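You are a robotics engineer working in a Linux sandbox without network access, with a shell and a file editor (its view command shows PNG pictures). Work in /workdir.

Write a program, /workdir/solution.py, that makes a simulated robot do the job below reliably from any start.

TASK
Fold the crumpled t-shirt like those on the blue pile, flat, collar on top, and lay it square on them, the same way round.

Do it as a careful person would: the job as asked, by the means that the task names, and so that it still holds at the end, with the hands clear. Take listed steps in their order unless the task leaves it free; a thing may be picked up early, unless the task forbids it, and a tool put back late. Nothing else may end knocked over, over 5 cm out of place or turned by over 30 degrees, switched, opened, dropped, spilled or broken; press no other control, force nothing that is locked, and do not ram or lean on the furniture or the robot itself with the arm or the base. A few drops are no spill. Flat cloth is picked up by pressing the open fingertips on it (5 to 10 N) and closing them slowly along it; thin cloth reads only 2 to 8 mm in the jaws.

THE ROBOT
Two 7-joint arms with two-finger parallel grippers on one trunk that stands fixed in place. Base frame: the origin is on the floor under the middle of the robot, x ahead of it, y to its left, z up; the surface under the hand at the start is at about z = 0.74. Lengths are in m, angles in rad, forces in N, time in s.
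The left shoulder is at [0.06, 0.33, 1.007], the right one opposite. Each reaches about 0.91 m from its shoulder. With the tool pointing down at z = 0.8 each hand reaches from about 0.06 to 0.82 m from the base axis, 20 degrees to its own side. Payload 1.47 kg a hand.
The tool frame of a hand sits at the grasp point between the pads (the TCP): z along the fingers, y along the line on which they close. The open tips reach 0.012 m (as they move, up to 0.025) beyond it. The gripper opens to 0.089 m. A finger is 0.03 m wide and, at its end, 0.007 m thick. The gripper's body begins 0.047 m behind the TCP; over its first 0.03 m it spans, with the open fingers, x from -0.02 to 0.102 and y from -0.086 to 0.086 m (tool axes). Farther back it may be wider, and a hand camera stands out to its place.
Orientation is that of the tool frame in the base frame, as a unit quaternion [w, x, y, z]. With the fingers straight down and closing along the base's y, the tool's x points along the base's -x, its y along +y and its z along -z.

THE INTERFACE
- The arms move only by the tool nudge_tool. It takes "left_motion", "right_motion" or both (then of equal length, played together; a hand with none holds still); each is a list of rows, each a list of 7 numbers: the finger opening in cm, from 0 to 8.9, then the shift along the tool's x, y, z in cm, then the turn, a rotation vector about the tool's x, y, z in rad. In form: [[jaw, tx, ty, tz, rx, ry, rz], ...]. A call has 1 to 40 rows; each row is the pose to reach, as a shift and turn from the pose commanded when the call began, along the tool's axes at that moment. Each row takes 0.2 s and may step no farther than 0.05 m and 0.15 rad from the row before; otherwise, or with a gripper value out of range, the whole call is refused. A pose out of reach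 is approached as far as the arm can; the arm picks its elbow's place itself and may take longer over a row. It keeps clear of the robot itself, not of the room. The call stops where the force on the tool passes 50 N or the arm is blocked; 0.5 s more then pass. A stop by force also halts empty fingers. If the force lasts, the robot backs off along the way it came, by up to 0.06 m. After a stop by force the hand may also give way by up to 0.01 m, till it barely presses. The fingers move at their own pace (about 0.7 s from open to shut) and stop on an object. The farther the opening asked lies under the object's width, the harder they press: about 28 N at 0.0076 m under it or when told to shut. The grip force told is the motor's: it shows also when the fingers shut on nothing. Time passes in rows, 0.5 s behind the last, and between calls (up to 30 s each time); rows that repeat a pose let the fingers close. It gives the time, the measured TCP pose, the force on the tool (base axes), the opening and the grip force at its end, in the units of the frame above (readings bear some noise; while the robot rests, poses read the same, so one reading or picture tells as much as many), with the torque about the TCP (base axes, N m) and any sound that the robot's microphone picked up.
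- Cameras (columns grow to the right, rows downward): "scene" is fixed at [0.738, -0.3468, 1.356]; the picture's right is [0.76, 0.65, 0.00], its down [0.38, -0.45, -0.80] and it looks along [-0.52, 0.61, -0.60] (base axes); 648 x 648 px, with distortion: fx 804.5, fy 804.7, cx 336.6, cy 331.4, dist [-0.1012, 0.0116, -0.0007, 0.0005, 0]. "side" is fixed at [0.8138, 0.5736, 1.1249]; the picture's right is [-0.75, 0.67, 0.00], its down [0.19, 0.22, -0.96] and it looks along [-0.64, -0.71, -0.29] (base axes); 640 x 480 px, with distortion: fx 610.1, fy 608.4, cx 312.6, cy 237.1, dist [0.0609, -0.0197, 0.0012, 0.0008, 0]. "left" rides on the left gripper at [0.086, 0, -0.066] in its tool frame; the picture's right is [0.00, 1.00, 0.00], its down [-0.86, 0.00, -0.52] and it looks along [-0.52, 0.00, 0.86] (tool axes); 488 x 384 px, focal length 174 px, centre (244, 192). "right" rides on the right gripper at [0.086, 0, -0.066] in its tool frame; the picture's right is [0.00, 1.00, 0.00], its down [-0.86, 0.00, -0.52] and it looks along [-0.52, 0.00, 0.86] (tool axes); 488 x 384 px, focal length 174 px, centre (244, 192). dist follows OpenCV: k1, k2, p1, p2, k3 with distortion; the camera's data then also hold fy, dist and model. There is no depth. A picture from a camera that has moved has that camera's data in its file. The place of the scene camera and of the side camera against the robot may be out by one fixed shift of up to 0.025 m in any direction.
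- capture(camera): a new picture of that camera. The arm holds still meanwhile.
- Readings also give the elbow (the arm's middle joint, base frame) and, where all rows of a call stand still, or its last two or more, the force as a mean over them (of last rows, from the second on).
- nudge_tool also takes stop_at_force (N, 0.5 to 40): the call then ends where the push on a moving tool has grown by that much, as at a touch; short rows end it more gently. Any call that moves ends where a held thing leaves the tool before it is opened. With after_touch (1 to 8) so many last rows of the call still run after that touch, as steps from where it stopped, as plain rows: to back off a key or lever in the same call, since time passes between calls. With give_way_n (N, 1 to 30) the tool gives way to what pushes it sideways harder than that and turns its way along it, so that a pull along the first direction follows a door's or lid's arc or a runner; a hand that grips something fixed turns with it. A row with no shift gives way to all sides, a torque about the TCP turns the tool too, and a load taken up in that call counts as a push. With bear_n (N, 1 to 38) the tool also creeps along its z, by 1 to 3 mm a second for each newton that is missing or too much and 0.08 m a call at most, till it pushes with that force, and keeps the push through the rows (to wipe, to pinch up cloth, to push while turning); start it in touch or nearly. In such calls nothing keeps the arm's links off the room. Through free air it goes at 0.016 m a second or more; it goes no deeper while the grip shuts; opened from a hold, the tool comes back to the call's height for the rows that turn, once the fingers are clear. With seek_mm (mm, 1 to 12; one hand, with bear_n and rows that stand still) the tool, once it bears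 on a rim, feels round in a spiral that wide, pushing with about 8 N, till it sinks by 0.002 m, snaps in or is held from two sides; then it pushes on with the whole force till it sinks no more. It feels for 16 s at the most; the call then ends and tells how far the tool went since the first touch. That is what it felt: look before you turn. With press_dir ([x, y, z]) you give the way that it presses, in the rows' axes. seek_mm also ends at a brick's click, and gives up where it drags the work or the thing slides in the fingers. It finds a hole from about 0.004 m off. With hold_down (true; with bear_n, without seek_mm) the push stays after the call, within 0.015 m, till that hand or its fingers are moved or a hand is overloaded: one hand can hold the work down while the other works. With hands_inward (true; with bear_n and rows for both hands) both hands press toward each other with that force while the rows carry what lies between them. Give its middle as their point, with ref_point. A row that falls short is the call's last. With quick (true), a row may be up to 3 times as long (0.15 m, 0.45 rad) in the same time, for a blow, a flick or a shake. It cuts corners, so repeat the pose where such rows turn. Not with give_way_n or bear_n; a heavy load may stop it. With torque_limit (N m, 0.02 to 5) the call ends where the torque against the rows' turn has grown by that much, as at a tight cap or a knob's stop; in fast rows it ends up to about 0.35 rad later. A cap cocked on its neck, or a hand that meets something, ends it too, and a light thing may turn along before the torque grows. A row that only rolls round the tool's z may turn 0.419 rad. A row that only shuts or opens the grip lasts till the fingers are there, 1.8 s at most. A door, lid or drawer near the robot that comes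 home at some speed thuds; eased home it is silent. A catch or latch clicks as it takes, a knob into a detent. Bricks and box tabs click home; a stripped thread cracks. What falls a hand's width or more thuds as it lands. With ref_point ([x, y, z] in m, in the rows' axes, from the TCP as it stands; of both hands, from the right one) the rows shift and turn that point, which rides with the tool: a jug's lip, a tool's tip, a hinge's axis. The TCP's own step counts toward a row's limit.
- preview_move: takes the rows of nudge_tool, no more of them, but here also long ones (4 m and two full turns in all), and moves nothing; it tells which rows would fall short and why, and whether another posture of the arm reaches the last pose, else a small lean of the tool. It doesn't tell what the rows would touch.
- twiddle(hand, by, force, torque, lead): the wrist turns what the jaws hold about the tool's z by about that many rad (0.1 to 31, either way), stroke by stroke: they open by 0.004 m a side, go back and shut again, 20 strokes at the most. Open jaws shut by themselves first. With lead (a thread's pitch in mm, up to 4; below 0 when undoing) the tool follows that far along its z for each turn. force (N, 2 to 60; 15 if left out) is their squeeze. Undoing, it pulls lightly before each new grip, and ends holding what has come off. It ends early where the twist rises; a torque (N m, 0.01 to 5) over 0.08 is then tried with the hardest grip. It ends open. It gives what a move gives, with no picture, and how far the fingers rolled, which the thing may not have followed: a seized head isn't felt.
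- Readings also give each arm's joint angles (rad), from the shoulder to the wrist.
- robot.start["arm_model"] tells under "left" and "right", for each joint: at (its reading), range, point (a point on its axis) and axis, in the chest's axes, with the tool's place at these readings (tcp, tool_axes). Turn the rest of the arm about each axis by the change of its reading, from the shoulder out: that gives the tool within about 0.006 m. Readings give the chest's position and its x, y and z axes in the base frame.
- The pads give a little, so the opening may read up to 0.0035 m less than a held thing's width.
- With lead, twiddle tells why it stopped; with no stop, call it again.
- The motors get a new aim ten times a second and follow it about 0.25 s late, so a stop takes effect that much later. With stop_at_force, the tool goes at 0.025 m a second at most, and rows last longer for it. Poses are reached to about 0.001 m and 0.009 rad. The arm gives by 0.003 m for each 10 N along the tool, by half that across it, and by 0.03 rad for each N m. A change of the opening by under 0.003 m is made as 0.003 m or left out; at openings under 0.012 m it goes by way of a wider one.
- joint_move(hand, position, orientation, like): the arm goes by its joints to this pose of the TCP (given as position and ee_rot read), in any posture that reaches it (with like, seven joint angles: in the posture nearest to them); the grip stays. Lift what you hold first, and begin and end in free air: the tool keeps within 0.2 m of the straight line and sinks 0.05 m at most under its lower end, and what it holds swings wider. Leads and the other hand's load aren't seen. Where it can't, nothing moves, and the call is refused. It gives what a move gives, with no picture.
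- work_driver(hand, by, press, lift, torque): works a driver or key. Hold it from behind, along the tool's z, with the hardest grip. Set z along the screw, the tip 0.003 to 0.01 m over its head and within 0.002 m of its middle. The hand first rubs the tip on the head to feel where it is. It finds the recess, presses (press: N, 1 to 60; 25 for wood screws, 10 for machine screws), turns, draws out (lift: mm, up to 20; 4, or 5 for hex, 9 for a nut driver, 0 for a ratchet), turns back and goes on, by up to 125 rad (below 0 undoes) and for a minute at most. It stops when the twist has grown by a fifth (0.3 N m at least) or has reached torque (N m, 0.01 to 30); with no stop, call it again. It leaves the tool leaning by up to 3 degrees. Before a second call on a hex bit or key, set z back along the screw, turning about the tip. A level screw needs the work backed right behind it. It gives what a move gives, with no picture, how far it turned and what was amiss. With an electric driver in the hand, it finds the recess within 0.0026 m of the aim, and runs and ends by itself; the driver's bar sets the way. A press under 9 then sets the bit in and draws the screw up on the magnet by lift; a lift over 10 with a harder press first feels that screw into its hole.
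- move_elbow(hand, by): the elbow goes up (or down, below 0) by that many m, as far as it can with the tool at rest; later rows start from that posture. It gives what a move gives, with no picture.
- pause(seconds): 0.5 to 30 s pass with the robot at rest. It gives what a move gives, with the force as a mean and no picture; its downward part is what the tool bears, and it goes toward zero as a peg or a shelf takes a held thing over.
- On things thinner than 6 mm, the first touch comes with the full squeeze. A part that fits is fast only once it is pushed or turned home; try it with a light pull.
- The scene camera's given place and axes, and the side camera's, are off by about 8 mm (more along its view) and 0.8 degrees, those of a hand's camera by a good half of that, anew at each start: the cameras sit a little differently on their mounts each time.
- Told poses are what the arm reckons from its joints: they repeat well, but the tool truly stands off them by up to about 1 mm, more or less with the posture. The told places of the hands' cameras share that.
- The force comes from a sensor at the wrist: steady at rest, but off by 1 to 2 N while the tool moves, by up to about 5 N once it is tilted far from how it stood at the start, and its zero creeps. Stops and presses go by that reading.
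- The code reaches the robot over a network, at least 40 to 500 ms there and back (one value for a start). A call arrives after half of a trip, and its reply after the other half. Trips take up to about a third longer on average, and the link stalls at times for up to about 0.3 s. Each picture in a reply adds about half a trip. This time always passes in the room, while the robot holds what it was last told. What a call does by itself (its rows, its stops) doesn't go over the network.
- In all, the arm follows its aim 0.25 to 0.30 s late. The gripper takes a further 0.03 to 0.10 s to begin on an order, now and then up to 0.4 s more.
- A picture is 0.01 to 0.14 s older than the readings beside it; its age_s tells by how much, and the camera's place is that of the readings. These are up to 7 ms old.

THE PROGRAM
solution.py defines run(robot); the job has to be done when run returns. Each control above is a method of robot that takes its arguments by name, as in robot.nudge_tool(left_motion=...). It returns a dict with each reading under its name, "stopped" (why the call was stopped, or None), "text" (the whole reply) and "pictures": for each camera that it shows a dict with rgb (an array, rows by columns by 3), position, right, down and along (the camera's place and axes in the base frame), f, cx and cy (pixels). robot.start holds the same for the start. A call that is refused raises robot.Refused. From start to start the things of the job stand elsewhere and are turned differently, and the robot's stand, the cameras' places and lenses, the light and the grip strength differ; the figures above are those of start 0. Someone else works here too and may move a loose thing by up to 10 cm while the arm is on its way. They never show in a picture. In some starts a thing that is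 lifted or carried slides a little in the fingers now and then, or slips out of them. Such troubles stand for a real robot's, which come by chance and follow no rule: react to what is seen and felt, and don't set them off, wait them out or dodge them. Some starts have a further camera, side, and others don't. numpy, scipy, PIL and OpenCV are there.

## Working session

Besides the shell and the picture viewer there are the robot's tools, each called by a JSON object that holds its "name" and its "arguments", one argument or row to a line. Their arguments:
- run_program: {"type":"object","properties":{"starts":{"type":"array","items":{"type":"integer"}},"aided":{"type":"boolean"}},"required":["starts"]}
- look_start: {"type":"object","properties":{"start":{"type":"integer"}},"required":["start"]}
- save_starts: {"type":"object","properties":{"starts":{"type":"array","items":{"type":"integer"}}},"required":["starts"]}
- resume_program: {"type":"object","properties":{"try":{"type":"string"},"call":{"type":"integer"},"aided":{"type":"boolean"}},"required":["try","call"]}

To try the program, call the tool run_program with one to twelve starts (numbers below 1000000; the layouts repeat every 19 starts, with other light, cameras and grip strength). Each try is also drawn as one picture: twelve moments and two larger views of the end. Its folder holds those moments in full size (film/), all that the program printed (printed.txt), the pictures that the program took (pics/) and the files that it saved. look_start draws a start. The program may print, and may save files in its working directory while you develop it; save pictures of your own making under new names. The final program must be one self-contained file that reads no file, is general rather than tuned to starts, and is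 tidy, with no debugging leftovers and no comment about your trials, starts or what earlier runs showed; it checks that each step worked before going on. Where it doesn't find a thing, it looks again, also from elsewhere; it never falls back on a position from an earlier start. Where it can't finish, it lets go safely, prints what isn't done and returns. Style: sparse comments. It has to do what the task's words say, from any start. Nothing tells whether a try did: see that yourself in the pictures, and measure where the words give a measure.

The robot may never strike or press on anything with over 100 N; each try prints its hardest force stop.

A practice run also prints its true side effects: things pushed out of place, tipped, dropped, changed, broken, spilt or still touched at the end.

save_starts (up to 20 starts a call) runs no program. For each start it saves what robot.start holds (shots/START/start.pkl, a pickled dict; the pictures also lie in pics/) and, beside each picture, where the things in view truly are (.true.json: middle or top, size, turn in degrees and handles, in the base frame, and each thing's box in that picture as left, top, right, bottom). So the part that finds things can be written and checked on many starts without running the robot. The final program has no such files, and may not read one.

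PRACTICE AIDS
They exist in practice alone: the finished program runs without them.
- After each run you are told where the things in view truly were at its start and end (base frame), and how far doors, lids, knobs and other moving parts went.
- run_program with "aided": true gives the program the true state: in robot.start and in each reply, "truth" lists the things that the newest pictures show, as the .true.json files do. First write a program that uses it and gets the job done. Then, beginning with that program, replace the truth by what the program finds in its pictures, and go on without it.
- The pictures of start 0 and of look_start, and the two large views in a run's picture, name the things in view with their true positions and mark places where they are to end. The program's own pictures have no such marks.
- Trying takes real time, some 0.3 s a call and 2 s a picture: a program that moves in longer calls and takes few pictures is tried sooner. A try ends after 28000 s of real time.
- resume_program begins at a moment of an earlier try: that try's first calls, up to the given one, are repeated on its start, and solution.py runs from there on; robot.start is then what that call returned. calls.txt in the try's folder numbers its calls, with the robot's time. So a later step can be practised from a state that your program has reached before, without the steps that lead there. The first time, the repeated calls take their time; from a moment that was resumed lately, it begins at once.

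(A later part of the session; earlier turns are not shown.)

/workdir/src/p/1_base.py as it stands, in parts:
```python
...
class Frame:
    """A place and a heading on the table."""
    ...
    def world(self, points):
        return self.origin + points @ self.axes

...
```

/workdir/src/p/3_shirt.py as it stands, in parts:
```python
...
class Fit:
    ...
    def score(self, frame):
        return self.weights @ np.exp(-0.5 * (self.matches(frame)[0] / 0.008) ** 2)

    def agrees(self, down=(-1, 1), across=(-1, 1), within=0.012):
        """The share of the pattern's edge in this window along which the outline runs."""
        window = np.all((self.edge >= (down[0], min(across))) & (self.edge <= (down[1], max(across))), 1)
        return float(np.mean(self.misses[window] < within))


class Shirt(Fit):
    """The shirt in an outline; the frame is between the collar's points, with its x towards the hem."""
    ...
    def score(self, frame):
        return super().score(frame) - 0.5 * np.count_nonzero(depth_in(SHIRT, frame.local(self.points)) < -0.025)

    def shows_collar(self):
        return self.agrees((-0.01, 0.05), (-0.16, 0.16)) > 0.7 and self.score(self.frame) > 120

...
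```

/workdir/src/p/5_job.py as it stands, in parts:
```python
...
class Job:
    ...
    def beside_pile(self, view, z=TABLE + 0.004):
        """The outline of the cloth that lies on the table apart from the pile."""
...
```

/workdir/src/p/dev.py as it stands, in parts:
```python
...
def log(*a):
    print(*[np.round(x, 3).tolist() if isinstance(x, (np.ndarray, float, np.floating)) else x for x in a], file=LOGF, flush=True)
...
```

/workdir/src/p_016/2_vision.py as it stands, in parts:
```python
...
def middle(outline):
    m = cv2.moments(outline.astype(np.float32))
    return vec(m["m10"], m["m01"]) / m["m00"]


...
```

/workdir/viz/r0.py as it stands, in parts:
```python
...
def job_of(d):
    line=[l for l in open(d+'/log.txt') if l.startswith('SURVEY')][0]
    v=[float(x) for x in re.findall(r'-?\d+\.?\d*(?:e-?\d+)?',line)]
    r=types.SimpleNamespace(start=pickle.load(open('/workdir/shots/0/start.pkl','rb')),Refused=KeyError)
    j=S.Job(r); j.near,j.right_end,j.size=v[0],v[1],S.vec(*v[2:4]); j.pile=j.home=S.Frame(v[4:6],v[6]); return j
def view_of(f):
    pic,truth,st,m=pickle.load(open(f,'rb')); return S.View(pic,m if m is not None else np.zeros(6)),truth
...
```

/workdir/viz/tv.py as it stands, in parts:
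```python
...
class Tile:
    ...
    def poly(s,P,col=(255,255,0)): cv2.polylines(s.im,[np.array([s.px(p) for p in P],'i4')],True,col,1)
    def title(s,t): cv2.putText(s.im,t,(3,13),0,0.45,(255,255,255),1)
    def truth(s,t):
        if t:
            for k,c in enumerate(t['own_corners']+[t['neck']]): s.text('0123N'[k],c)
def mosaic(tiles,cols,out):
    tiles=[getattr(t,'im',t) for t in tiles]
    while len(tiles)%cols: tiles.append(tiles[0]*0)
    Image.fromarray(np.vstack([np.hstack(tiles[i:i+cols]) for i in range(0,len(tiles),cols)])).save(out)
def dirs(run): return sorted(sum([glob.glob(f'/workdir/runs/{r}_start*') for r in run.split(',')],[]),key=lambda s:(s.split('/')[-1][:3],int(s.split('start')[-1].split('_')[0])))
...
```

View /workdir/viz/a.png

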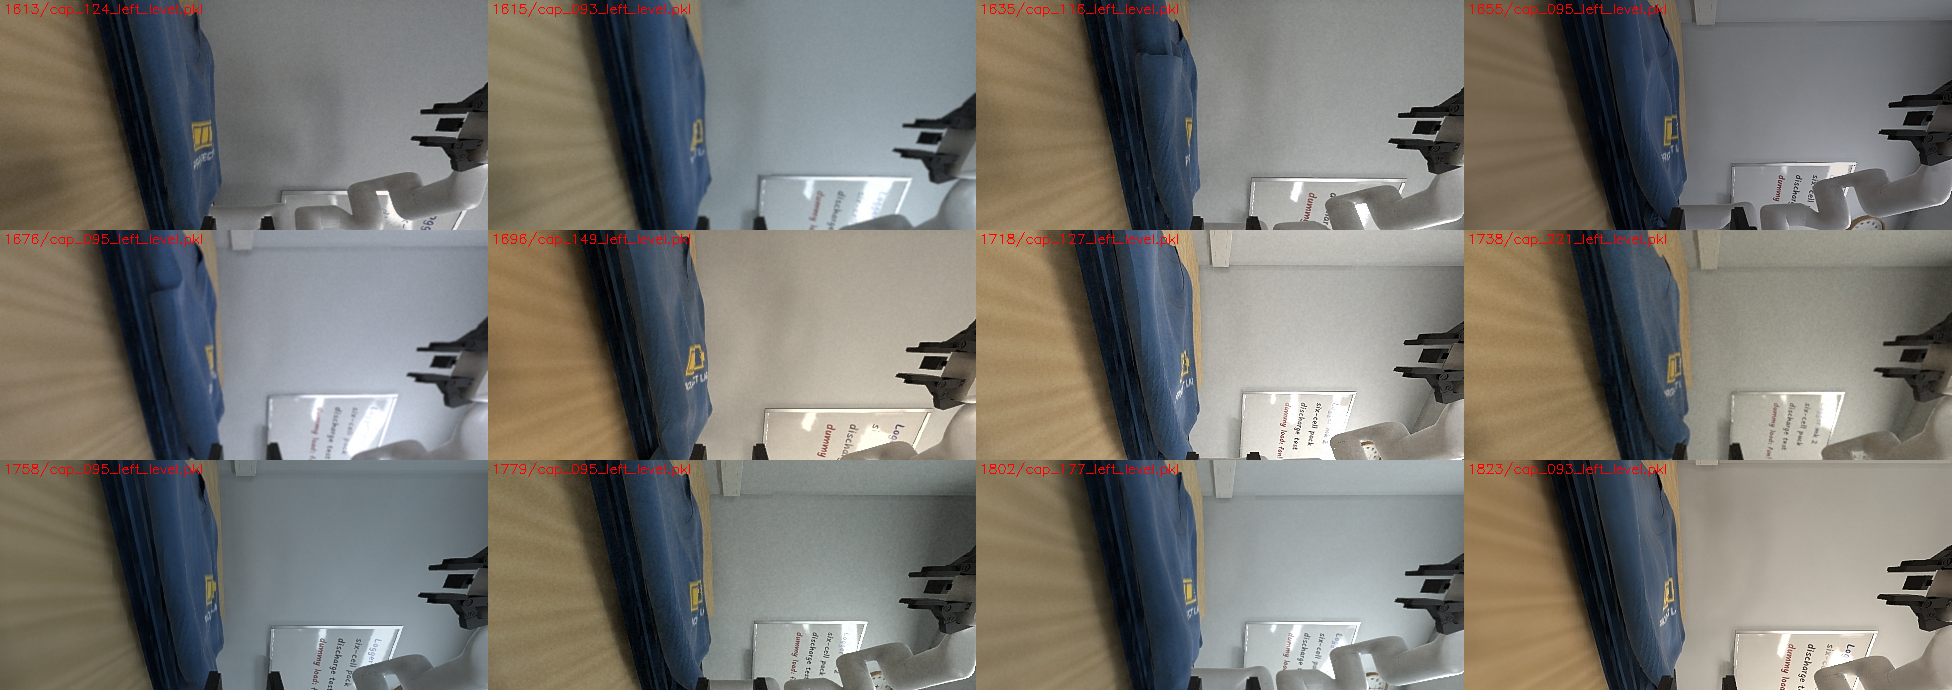

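```bash
cd /workdir; cat > viz/open.py <<'EOF'
# open.py RUN cols : every look at the laid-out shirt but the first, with the fit and what followed
import sys; sys.path.insert(0,'/workdir/viz')
from tv import Tile,mosaic,dirs
from r0 import *
T=[]
for d in dirs(sys.argv[1]):
    j=job_of(d); L=open(d+'/log.txt').read()
    for f in sorted(glob.glob(d+'/cap_*_open.pkl'))[1:]:
        n=int(f.split('cap_')[-1][:3]); v,tr=view_of(f); t=([x for x in tr or [] if x['name']=='blue t-shirt'] or [None])[0]
        P=re.findall(r'^PILE True \[(.*?), (.*?)\] (.*)',L.split(f'#{n} capture')[0],re.M)
        j.pile=S.Frame([float(x) for x in P[-1][:2]],0) if P else j.home
        o=j.beside_pile(v)
        if o is None: continue
        nxt=L.split(f'#{n} capture')[1][:2500]; what='SPREAD' if 'spread' in nxt.split('bear_n')[0] else 'loose' if 'loose_end' in nxt.split('bear_n')[0] else 'cuff'
        if what=='SPREAD' and len(sys.argv)>3: continue
        k=Tile(v,S.middle(o),0.36,0.47,0.003,0.744); k.truth(t); sh=S.Shirt(o); k.poly(sh.frame.world(S.SHIRT),(0,255,0) if sh.shows_collar() else (255,255,0))
        k.title(f"{d[-4:]}#{n} {what} s{sh.score(sh.frame):.0f} c{sh.agrees((-0.01,0.05),(-0.16,0.16)):.2f} y{S.middle(o)[1]:.2f}"); T.append(k)
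mosaic(T,int(sys.argv[2]),'/workdir/viz/a.png')
EOF
python3 viz/open.py 020 6
```

```text
(no output)
```

View /workdir/viz/a.png

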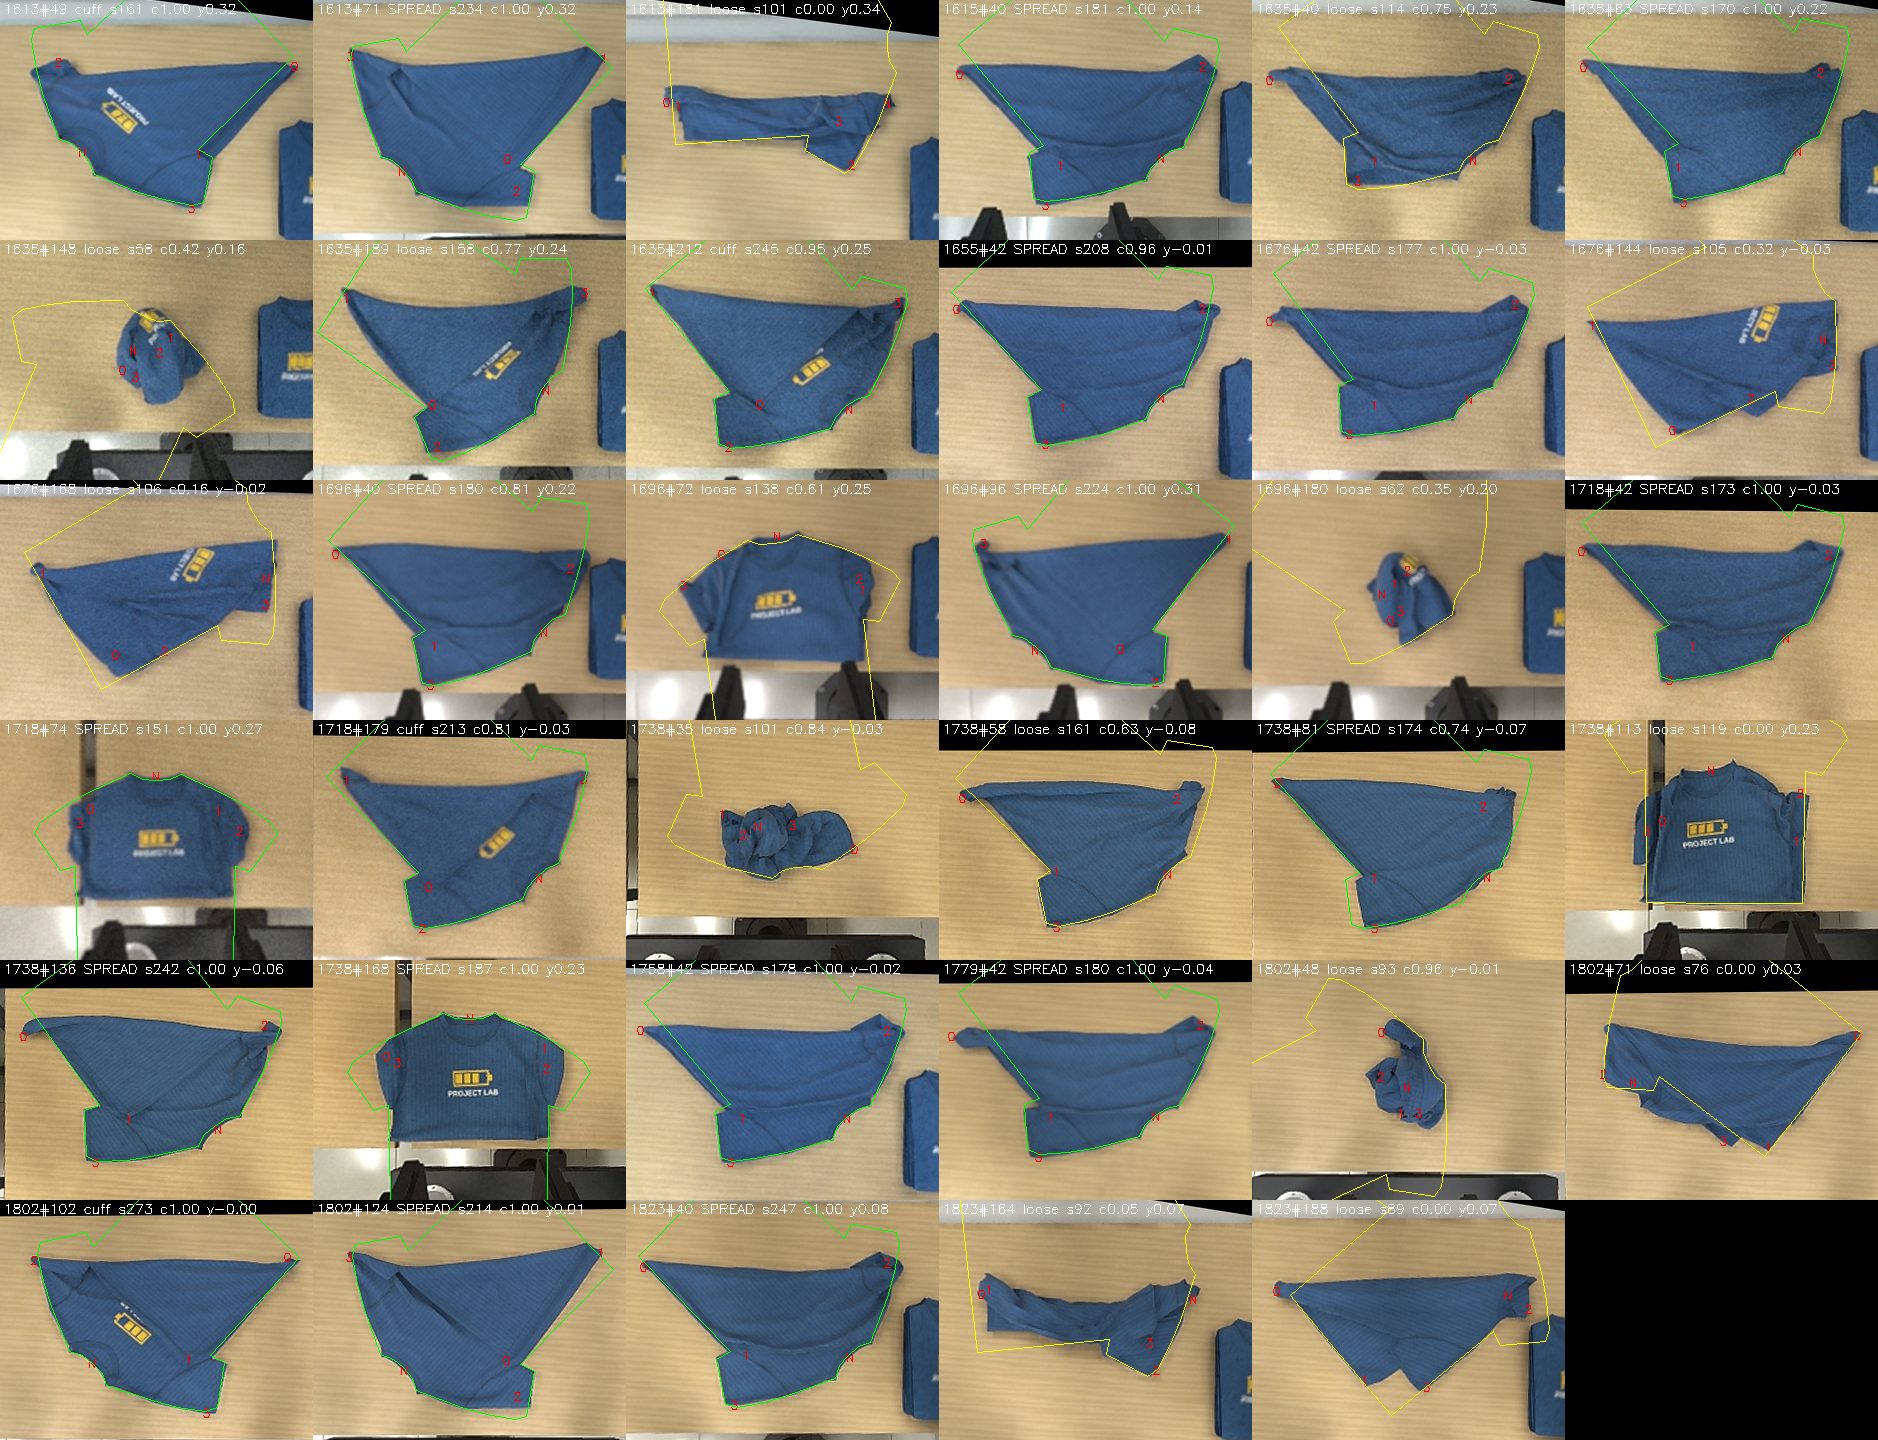

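```bash
cd /workdir; ls; wc -l src/p/*; cat src/p/1_base.py src/p/2_vision.py
```

```text
build.sh
dry
log.txt
pics
runs
shots
solution.py
src
start0
sub.py
viz
  257 src/p/1_base.py
  163 src/p/2_vision.py
   81 src/p/3_shirt.py
   54 src/p/4_carry.py
  465 src/p/5_job.py
   62 src/p/6_run.py
   58 src/p/dev.py
   61 src/p/e10.py
   30 src/p/e5.py
   39 src/p/e6.py
   20 src/p/e7.py
   40 src/p/e8.py
   42 src/p/e9.py
 1372 total
"""Folds the crumpled t-shirt and lays it on the pile of folded ones.

The shirt is hung up by two corners and drawn out flat, folded in half over a
line held taut between the hands, and lowered onto the pile in an S that turns
both sides under. The pile is slid to where both hands reach it, and back again.
"""
import cv2
import numpy as np
from scipy.optimize import least_squares
from scipy.spatial import cKDTree
from scipy.spatial.transform import Rotation, Slerp

LEFT, RIGHT = HANDS = ("left", "right")
SIDE = {LEFT: 1.0, RIGHT: -1.0}
OTHER = {LEFT: RIGHT, RIGHT: LEFT}
QUARTER = np.pi / 2
TABLE = 0.74
OPEN = 8.9
CAMERA = np.array([0.086, 0.0, -0.066])


class Trouble(Exception):
    pass


class Slipped(Trouble):
    pass


def vec(*values):
    return np.array(values, float)


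def at(xy, z):
    return vec(xy[0], xy[1], z)


def unit(angle):
    return vec(np.cos(angle), np.sin(angle))


def heading(v):
    return float(np.arctan2(v[1], v[0]))


def norm(v):
    return float(np.linalg.norm(v))


def wrap(angle, half=np.pi):
    return (angle + half) % (2 * half) - half


def turn(rotvec):
    return Rotation.from_rotvec(rotvec).as_matrix()


def rotvec(matrix):
    return Rotation.from_matrix(matrix).as_rotvec()


def tool(yaw=0.0, tilt=0.0):
    """Fingers down, the camera towards yaw; tilt swings the fingers that way too."""
    return turn([0, 0, yaw]) @ turn([0, -tilt, 0]) @ np.diag([1.0, -1.0, -1.0])


class Frame:
    """A place and a heading on the table."""

    def __init__(self, origin, angle):
        self.origin, self.angle = np.array(origin[:2], float), float(angle)
        self.axes = np.array([unit(angle), unit(angle + QUARTER)])

    def __call__(self, *point):
        return self.world(vec(*point))

    def world(self, points):
        return self.origin + points @ self.axes

    def local(self, points):
        return (points - self.origin) @ self.axes.T


class Arm:
    HAND, WRIST_OFFSET = 0.247, 0.076
    NEAREST, FARTHEST = 0.205, 0.61

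    def __init__(self, start, hand):
        model, chest = start["arm_model"][hand], np.array(start["chest position"])
        self.at, self.limits = np.array(model["at"]), np.array(model["range"])
        self.points, self.axes = np.array(model["point"]) + chest, np.array(model["axis"])
        self.axes /= np.linalg.norm(self.axes, axis=1)[:, None]
        self.tcp, self.tool = np.array(model["tcp"]) + chest, np.array(model["tool_axes"]).T
        self.shoulder = self.points[0]

    def forward(self, joints):
        turns = turn(self.axes * (joints - self.at)[:, None])
        R, shift = np.eye(3), np.zeros(3)
        points, axes = np.empty((7, 3)), np.empty((7, 3))
        for i in range(7):
            points[i], axes[i] = R @ self.points[i] + shift, R @ self.axes[i]
            R = R @ turns[i]
            shift = points[i] - R @ self.points[i]
        return R @ self.tcp + shift, R @ self.tool, points, axes

    def posture(self, p, R, swivel=0.0):
        """Joint angles for a pose, with the elbow up and the wrist bent its usual way."""
        lowest = np.maximum(self.limits[:, 0] + 0.08, (-9, -9, -9, -9, -9, 0.3, -9))
        joints = vec(self.axes[0, 2] * self.bearing(p - self.HAND * R[:, 2]), 0, 0, 1.6, 0, 1, 0)
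        for _ in range(40):
            p1, R1, points, axes = self.forward(joints)
            miss = np.r_[p - p1, 0.3 * rotvec(R @ R1.T)]
            J = np.vstack([np.cross(axes, p1 - points).T, 0.3 * axes.T])
            inverse = J.T @ np.linalg.inv(J @ J.T + (1e-4 + 0.02 * norm(miss)) * np.eye(6))
            step = inverse @ miss - 0.3 * (joints[2] - swivel) * (np.eye(7) - inverse @ J)[:, 2]
            joints = np.clip(joints + step * min(1, 0.5 / (np.abs(step).max() + 1e-9)), lowest, self.limits[:, 1] - 0.08)
        return joints

    def bearing(self, p):
        return heading(p[:2] - self.shoulder[:2])

    def strain(self, p, R):
        """How far the wrist would be outside the range that the arm can give it."""
        wrist = p - self.HAND * R[:, 2] - self.shoulder
        along = wrist @ R[:, 2]
        span = np.hypot(np.sqrt(max(wrist @ wrist - along ** 2, 0)) - self.WRIST_OFFSET, along)
        return max(span - self.FARTHEST, self.NEAREST - span, 0.0)

    def leanings(self, p, R):
        axis = at(unit(self.bearing(p) - QUARTER), 0)
        way = 1 if norm(p - self.HAND * R[:, 2] - self.shoulder) > 0.45 else -1
        return [turn(axis * way * lean) @ R for lean in np.arange(0, 1.9, 0.04)]

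    def eased(self, p, R):
        """R, leant by as little as it takes to reach p."""
        return R if self.strain(p, R) < 0.0005 else min(self.leanings(p, R), key=lambda Q: round(self.strain(p, Q), 3))


class Hands:
    def __init__(self, robot):
        self.robot, self.state = robot, robot.start
        self.arms = {hand: Arm(robot.start, hand) for hand in HANDS}
        self.jaws = {hand: min(OPEN, 100 * self.opening(hand)) for hand in HANDS}
        self.mounts = {hand: np.zeros(6) for hand in HANDS}
        self.wall = -np.inf

    def position(self, hand):
        return np.array(self.state[hand + "_position"], float)

    def rotation(self, hand):
        return Rotation.from_quat(np.roll(self.state[hand + "_ee_rot"], -1)).as_matrix()

    def opening(self, hand):
        return self.state[hand + "_opening"]

    def holds(self, hand):
        return self.jaws[hand] == 0 and self.opening(hand) > 0.0012

    def reached(self, poses, within):
        return all(norm(p - self.position(hand)) < within for hand, (p, _) in poses.items())

    def rows(self, hand, poses):
        p0, R0 = self.position(hand), self.rotation(hand)
        return [[float(jaw), *(100 * R0.T @ (p - p0)).tolist(), *rotvec(R0.T @ R).tolist()]
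                for p, R, jaw in poses]

    def play(self, paths, **options):
        for first in range(0, len(next(iter(paths.values()))), 40):
            part = {hand: poses[first:first + 40] for hand, poses in paths.items()}
            motions = {hand + "_motion": self.rows(hand, poses) for hand, poses in part.items()}
            self.state = self.robot.nudge_tool(**motions, **options)
            self.jaws.update({hand: poses[-1][2] for hand, poses in part.items()})
            why = self.state["stopped"]
            if why and "left the tool" in why:
                raise Slipped(why)
            if why and "stop_at_force" not in options:
                raise Trouble(why)
            if why:
                return

    def follow(self, ways, step=0.045, jaw=None, **options):
        """Takes each hand through its list of poses, in step with the other."""
        if step > 0.05:
            options["quick"] = True
        for _ in range(2):
            try:
                return self.play(self.paths(ways, step, jaw), **options)
            except Slipped:
                if 0 in self.jaws.values():
                    raise
                ways = {hand: way[-1:] for hand, way in ways.items()}
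        raise Trouble("something clings to the fingers")

    def paths(self, ways, step, jaw):
        points = {h: np.array([self.position(h)] + [p for p, _ in way]) for h, way in ways.items()}
        turns = {h: Rotation.from_matrix([self.rotation(h)] + [R for _, R in way])
                 for h, way in ways.items()}
        costs = [np.maximum(np.linalg.norm(np.diff(points[h], axis=0), axis=1) / step,
                            (turns[h][:-1].inv() * turns[h][1:]).magnitude() / max(3 * step, 0.1))
                 for h in ways]
        knots = np.r_[0, np.cumsum(np.max(costs, axis=0) + 1e-3)]
        times = np.linspace(0, knots[-1], int(np.ceil(knots[-1])) + 1)[1:]
        paths = {}
        for h in ways:
            places = np.array([np.interp(times, knots, column) for column in points[h].T]).T
            width = self.jaws[h] if jaw is None else jaw
            paths[h] = [(p, R, width) for p, R in zip(places, Slerp(knots, turns[h])(times).as_matrix())]
        return paths

    def go(self, goals, step=0.11, **options):
        ways = {}
        for hand, (p, R) in goals.items():
            p0, R0 = self.position(hand), self.rotation(hand)
            ways[hand] = [self.pose(hand, p0 + u * (p - p0), R0 @ turn(u * rotvec(R0.T @ R)))
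                          for u in np.arange(1, 8) / 8] + [(p, R)]
        self.follow(ways, step, **options)

    def pose(self, hand, p, R):
        return p, self.arms[hand].eased(p, R)

    def travel(self, hand, p, R):
        """Goes through free air by the joints, so that the arm arrives in its usual posture."""
        if norm(p - self.position(hand)) + norm(R - self.rotation(hand)) < 0.03:
            return
        arm = self.arms[hand]
        for swivel in (0.0, 0.4, 0.8, 1.2):
            like = arm.posture(p, R, swivel)
            if arm.forward(like)[2][3, 1] > min(self.wall + 0.1, arm.shoulder[1] - 0.01):
                break
        quaternion = np.roll(Rotation.from_matrix(R).as_quat(), 1)
        try:
            self.state = self.robot.joint_move(hand=hand, position=p.tolist(),
                                               orientation=quaternion.tolist(), like=like.tolist())
        except self.robot.Refused:
            self.go({hand: (p, R)})
        if self.state["stopped"]:
            raise Trouble(self.state["stopped"])

    def grip(self, hands, *widths, **options):
        self.play({h: [(self.position(h), self.rotation(h), w) for w in widths] for h in hands}, **options)

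    def wait(self, seconds):
        self.state = self.robot.pause(seconds=seconds)

    def view(self, hand, pose=None):
        if pose:
            self.travel(hand, *pose)
        return View(self.robot.capture(camera=hand)["pictures"][hand], self.mounts[hand])

    def aim(self, hand, target, distance, R):
        """A pose that has the target in the middle of the picture's part above the fingers."""
        arm = self.arms[hand]
        poses = [(target - Q @ (distance * vec(-0.17, 0, 0.985) + CAMERA), Q)
                 for Q in arm.leanings(at(target, target[2] + distance), R)]
        return min(poses, key=lambda pose: (pose[0][2] < target[2] + 0.1, round(arm.strain(*pose), 3)))


CELL = 0.002
CORNER = vec(0.0, -1.3)
GRID = np.stack(np.meshgrid(np.arange(0, 1.2, CELL), np.arange(0, 2.6, CELL), indexing="ij"), -1) + CORNER
FREE_ROWS = 212


def disc(radius):
    return cv2.getStructuringElement(cv2.MORPH_ELLIPSE, (2 * radius + 1,) * 2)


def outlines(mask, least=0.004):
    """The outer outlines in a plan, anticlockwise, the largest first."""
    found = cv2.findContours(mask.astype(np.uint8), cv2.RETR_EXTERNAL, cv2.CHAIN_APPROX_NONE)[0]
    found = [c[:, 0, ::-1] * CELL + CORNER for c in found]
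    return sorted((c if area(c) > 0 else c[::-1] for c in found if abs(area(c)) > least),
                  key=area, reverse=True)


def area(outline):
    return cv2.contourArea(outline.astype(np.float32), True)


def middle(outline):
    m = cv2.moments(outline.astype(np.float32))
    return vec(m["m10"], m["m01"]) / m["m00"]


def filled(outline):
    cells = np.round((outline - CORNER)[:, ::-1] / CELL).astype(np.int32)
    return cv2.fillPoly(np.zeros(GRID.shape[:2], np.uint8), [cells], 1)


def depth_in(outline, points):
    polygon = outline.astype(np.float32)
    return np.array([cv2.pointPolygonTest(polygon, (float(x), float(y)), True) for x, y in points])


def resampled(outline, step=0.006):
    """Evenly spaced points of an anticlockwise outline, and the outward normals there."""
    closed = np.vstack([outline, outline[:1]])
    length = np.r_[0, np.cumsum(np.linalg.norm(np.diff(closed, axis=0), axis=1))]
    marks = np.arange(0, length[-1], step)
    points = np.array([np.interp(marks, length, column) for column in closed.T]).T
    chords = np.roll(points, -2, 0) - np.roll(points, 2, 0)
    chords /= np.linalg.norm(chords, axis=1)[:, None] + 1e-9
    return points, chords[:, ::-1] * (1, -1)


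class View:
    def __init__(self, picture, mount):
        self.picture = picture
        self.place(mount)
        self.rgb = cv2.GaussianBlur(picture["rgb"].astype(np.float32), (0, 0), 0.6) + 4
        self.blueness = np.log(self.rgb[..., 2] / self.rgb[..., 0])

    def place(self, mount):
        axes = np.array([self.picture[name] for name in ("right", "down", "along")]).T
        self.eye = np.array(self.picture["position"]) + axes @ mount[:3]
        self.axes = axes @ turn(mount[3:])
        self.centre, self.focal = vec(self.picture["cx"], self.picture["cy"]), self.picture["f"]

    def pixel(self, points):
        seen = (points - self.eye) @ self.axes
        return self.centre + self.focal * seen[..., :2] / np.maximum(seen[..., 2:], 1e-3)

    def plan(self, image, z):
        """The image as a map of the plane at height z; zero where it isn't seen."""
        pixels = self.pixel(np.dstack([GRID, np.full(GRID.shape[:2], z)])).astype(np.float32)
        return cv2.remap(image[:FREE_ROWS], np.clip(pixels, -9, 999), None, cv2.INTER_LINEAR)

    def cloth(self, z):
        blueness = self.plan(self.blueness, z)
        sure = cv2.morphologyEx((blueness > 0.3).astype(np.uint8), cv2.MORPH_OPEN, disc(1))
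        return cv2.dilate(sure, disc(3)) & (blueness > 0.02)

    def wood(self):
        limit = min(-0.05, np.percentile(self.blueness[:FREE_ROWS], 20) + 0.18)
        return (self.plan(self.blueness, TABLE) < limit).astype(np.uint8)

    def lowest(self, top):
        """The ray to the lowest point of the cloth that hangs from top."""
        blue, grey = self.blueness[:FREE_ROWS] > 0.3, self.rgb[:FREE_ROWS].mean(2)
        if not blue.any():
            raise Trouble("no cloth hangs from the hand")
        cloth = (blue | (grey < 1.2 * np.median(grey[blue]))).astype(np.uint8)
        cloth = cv2.morphologyEx(cloth, cv2.MORPH_OPEN, disc(2)) & cv2.dilate(blue.astype(np.uint8), disc(12))
        rows, columns = np.indices(cloth.shape)
        rays = np.dstack([(columns - self.centre[0]) / self.focal, (rows - self.centre[1]) / self.focal,
                          np.ones(cloth.shape)]) @ self.axes.T
        offset = top[:2] - self.eye[:2]
        spots = self.eye + rays * (offset @ offset / np.maximum(rays[..., :2] @ offset, 1e-3))[..., None]
        cloth &= np.linalg.norm(spots[..., :2] - top[:2], axis=-1) < 0.2
        labels = cv2.connectedComponents(cloth)[1]
        counts = np.bincount(labels[(labels > 0) & (spots[..., 2] > self.eye[2] + 0.05)], minlength=1)
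        if counts.max() < 100:
            raise Trouble("no cloth hangs from the hand")
        spots = spots[labels == counts.argmax()]
        ray = spots[spots[:, 2] < spots[:, 2].min() + 0.012].mean(0) - (0, 0, 0.008) - self.eye
        return ray / norm(ray)

    def emblem(self, outline, z):
        """The middle and the area of the yellow print within an outline."""
        inside = cv2.erode(filled(outline), disc(8))
        weight = np.clip(0.1 - self.plan(self.blueness, z), 0, 0.7) * inside
        size = np.count_nonzero(weight > 0.4) * CELL ** 2
        return np.tensordot(weight, GRID, 2) / (weight.sum() + 1e-9), size

    def lettering(self, outline, z, angle):
        """A frame on the yellow print, its x down the shirt as the lines of the print tell."""
        centre, size = self.emblem(outline, z)
        if size < 0.002:
            raise Trouble("the shirt's front doesn't show")
        red, inside = self.plan(self.rgb[..., 0], z), cv2.erode(filled(outline), disc(8)) > 0
        inside &= np.linalg.norm(GRID - centre, axis=-1) < 0.11
        weights = np.clip(red[inside] / np.median(red[inside]) - 1.5, 0, 2)

        def sharpness(angle):
            profile = np.histogram((GRID[inside] - centre) @ unit(angle), 440, (-0.11, 0.11), weights=weights)[0]
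            return np.sum(cv2.GaussianBlur(profile, (0, 0), 4) ** 2)

        return Frame(centre, max(angle + np.arange(-0.35, 0.35, 0.005), key=sharpness))


class Oblong:
    """The oblong that fits an outline; its frame's x points to the end nearest to angle."""

    def __init__(self, outline, angle):
        points, normals = resampled(outline, 0.004)
        box = cv2.minAreaRect((1000 * outline).astype(np.float32))
        angle += wrap(np.radians(box[2]) - angle, QUARTER / 2)
        for _ in range(3):
            frame = Frame(middle(outline), angle)
            local, facing = frame.local(points), normals @ frame.axes.T
            sides = [local[(way * facing[:, 1] > 0.9) & (way * local[:, 1] > 0)] for way in (-1, 1)]
            sides = [side for side in sides if len(side) > 10]
            angle += np.mean([np.arctan(np.polyfit(*side.T, 1)[0]) for side in sides] or [0])
        low, high = local.min(0), local.max(0)
        if len(sides) == 2:
            low[1], high[1] = (np.median(side[:, 1]) for side in sides)
        self.frame = Frame(frame.world((low + high) / 2), frame.angle)
        self.outline, (self.length, self.width) = outline, high - low
        self.fill = area(outline) / (self.length * self.width)

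    def notch(self, end):
        """How deep the outline dips in the middle of one end, as it does at a collar."""
        x, y = (self.frame.local(self.outline) * (end, 1)).T
        centre = x[(np.abs(y) < 0.02) & (x > 0)]
        return x[np.abs(y) < 0.1].max() - centre.max() if len(centre) else 0.0


def calibrate(sightings, guess):
    """How a hand's camera sits on its mount, from its views of one mark."""
    def misses(values):
        for view, _ in sightings:
            view.place(values[:6])
        errors = [(view.pixel(values[6:]) - pixel) / 0.4 for view, pixel in sightings]
        return np.r_[np.ravel(errors), values[:3] / 0.004, values[3:6] / 0.006]

    values = least_squares(misses, np.r_[np.zeros(6), guess], loss="soft_l1", x_scale=0.005).x
    misses(values)
    return values[:6], values[6:]
```

```bash
cd /workdir; cat src/p/3_shirt.py src/p/4_carry.py
```

```text
# Half a shirt from the front: down from the collar's top, and across towards the wearer's left.
HALF_SHIRT = np.array([(0.678, 0.0), (0.678, 0.235), (0.28, 0.24), (0.293, 0.286), (0.18, 0.364), (0.148, 0.345),
                       (0.10, 0.275), (0.062, 0.207), (0.002, 0.076), (0.019, 0.04), (0.022, 0.0)])
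SHOULDER, CUFF, EMBLEM = vec(0.078, 0.19), vec(0.182, 0.338), vec(0.197, 0.0)
LENGTH, HALF_WIDTH = HALF_SHIRT[1]
SHIRT = np.vstack([HALF_SHIRT, HALF_SHIRT[-2:0:-1] * (1, -1)])


class Fit:
    """A pattern, laid where its edge agrees best with an outline."""

    def __init__(self, outline, pattern, angles):
        self.outline = outline
        self.points, self.normals = resampled(outline)
        self.edge, self.facing = resampled(pattern)
        self.weights = self.weigh()
        self.tree = cKDTree(np.hstack([self.points, 0.02 * self.normals]))
        self.frame = max((self.refined(frame) for frame in self.guesses(angles)), key=self.score)
        self.misses = self.matches(self.frame)[0]

    def weigh(self):
        return np.ones(len(self.edge))

    def guesses(self, angles):
        votes = []
        for angle in angles:
            axes = Frame((0, 0), angle).axes
            mine, theirs = np.nonzero(self.facing @ axes @ self.normals.T > 0.975)
            cells = np.round((self.points[theirs] - self.edge[mine] @ axes + 2) / 0.012).astype(int)
            tally = np.zeros((400, 400), np.float32)
            np.add.at(tally, tuple(cells.T), self.weights[mine])
            tally = cv2.blur(tally, (2, 2))
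            best = np.unravel_index(tally.argmax(), tally.shape)
            votes.append((tally[best], angle, (vec(*best) - 0.5) * 0.012 - 2))
        return [Frame(origin, angle) for _, angle, origin in sorted(votes, key=lambda v: -v[0])[:20]]

    def matches(self, frame):
        return self.tree.query(np.hstack([frame.world(self.edge), 0.02 * self.facing @ frame.axes]))

    def refined(self, frame):
        for reach in (0.02, 0.015, 0.012, 0.01, 0.008, 0.008, 0.008, 0.008):
            misses, nearest = self.matches(frame)
            weights = np.sqrt(self.weights) * np.exp(-0.5 * (misses / reach) ** 2)
            arms, normals = self.edge @ frame.axes, self.normals[nearest]
            rows = np.c_[normals, arms[:, 0] * normals[:, 1] - arms[:, 1] * normals[:, 0]] * weights[:, None]
            gaps = np.sum((self.points[nearest] - frame.origin - arms) * normals, 1) * weights
            step = np.linalg.solve(rows.T @ rows + 0.01 * np.eye(3), rows.T @ gaps)
            frame = Frame(frame.origin + step[:2], frame.angle + step[2])
        return frame

    def score(self, frame):
        return self.weights @ np.exp(-0.5 * (self.matches(frame)[0] / 0.008) ** 2)

    def agrees(self, down=(-1, 1), across=(-1, 1), within=0.012):
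        """The share of the pattern's edge in this window along which the outline runs."""
        window = np.all((self.edge >= (down[0], min(across))) & (self.edge <= (down[1], max(across))), 1)
        return float(np.mean(self.misses[window] < within))


class Shirt(Fit):
    """The shirt in an outline; the frame is between the collar's points, with its x towards the hem."""

    def __init__(self, outline):
        super().__init__(outline, SHIRT, np.arange(0, 2 * np.pi, 0.05))

    def weigh(self):
        return np.where(self.edge[:, 0] < 0.08, 2.0, 1.0)

    def score(self, frame):
        return super().score(frame) - 0.5 * np.count_nonzero(depth_in(SHIRT, frame.local(self.points)) < -0.025)

    def shows_collar(self):
        return self.agrees((-0.01, 0.05), (-0.16, 0.16)) > 0.7 and self.score(self.frame) > 120

    def shoulder(self, side):
        """Where to pinch a shoulder, or None if it doesn't lie open."""
        local = self.frame.local(self.points) * (1, side)
        edge = local[(np.abs(local[:, 1] - SHOULDER[1]) < 0.015) & (np.abs(local[:, 0] - 0.055) < 0.03), 0]
        return self.frame(np.median(edge) + 0.013, side * SHOULDER[1]) if len(edge) > 2 else None


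FINGERTIP = 0.02


class Carry:
    """Both hands with a line of cloth between them.

    The angle is that of the line, from the right hand to the left. Ahead is a
    quarter turn clockwise from it, and a positive tip points the fingers that way.
    """

    def __init__(self, hands, flips):
        self.hands, self.flips, self.tips = hands, flips, np.zeros(2)
        left, right = self.grips()
        self.centre, self.angle, self.half = (left + right) / 2, heading(left - right), norm(left - right) / 2

    def grips(self):
        return [self.hands.position(h) + FINGERTIP * self.hands.rotation(h)[:, 2] for h in HANDS]

    def poses(self, centre, angle, tips):
        line, poses = at(unit(angle), 0), {}
        for hand, tip in zip(HANDS, tips):
            p = centre + SIDE[hand] * self.half * line
            R = self.hands.arms[hand].eased(p + (0, 0, 0.01), turn(-tip * line) @ tool(angle + self.flips[hand]))
            poses[hand] = p - FINGERTIP * R[:, 2], R
        return poses

    def move(self, stations, **options):
        ways = {hand: [] for hand in HANDS}
        for centre, angle, tips in stations:
            shift, swing, lean = centre - self.centre, wrap(angle - self.angle), tips - self.tips
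            count = int(max(1, abs(swing) // 0.2, norm(shift) // 0.1))
            for u in np.arange(1, count + 1) / count:
                poses = self.poses(self.centre + u * shift, self.angle + u * swing, self.tips + u * lean)
                for hand in HANDS:
                    ways[hand].append(poses[hand])
            self.centre, self.angle, self.tips = centre, self.angle + swing, self.tips + lean
        self.hands.follow(ways, **options)
        if not all(map(self.hands.holds, HANDS)):
            raise Slipped("the shirt slipped from a hand")
        if not (self.hands.state["stopped"] or self.hands.reached(poses, 0.03)):
            raise Trouble("an arm fell short")

    def tighten(self, most):
        self.half += most
        self.move([(self.centre, self.angle, self.tips)], step=0.01, stop_at_force=1.5)
        left, right = self.grips()
        self.half = norm(left - right) / 2 - 0.002

    def lay(self, origin, path, **options):
        """The path's stations are: distance ahead of the origin, height over it, tip."""
        ahead = unit(self.angle - QUARTER)
        self.move([(origin + at(d * ahead, z), self.angle, np.array(tip)) for d, z, tip in path], **options)
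```

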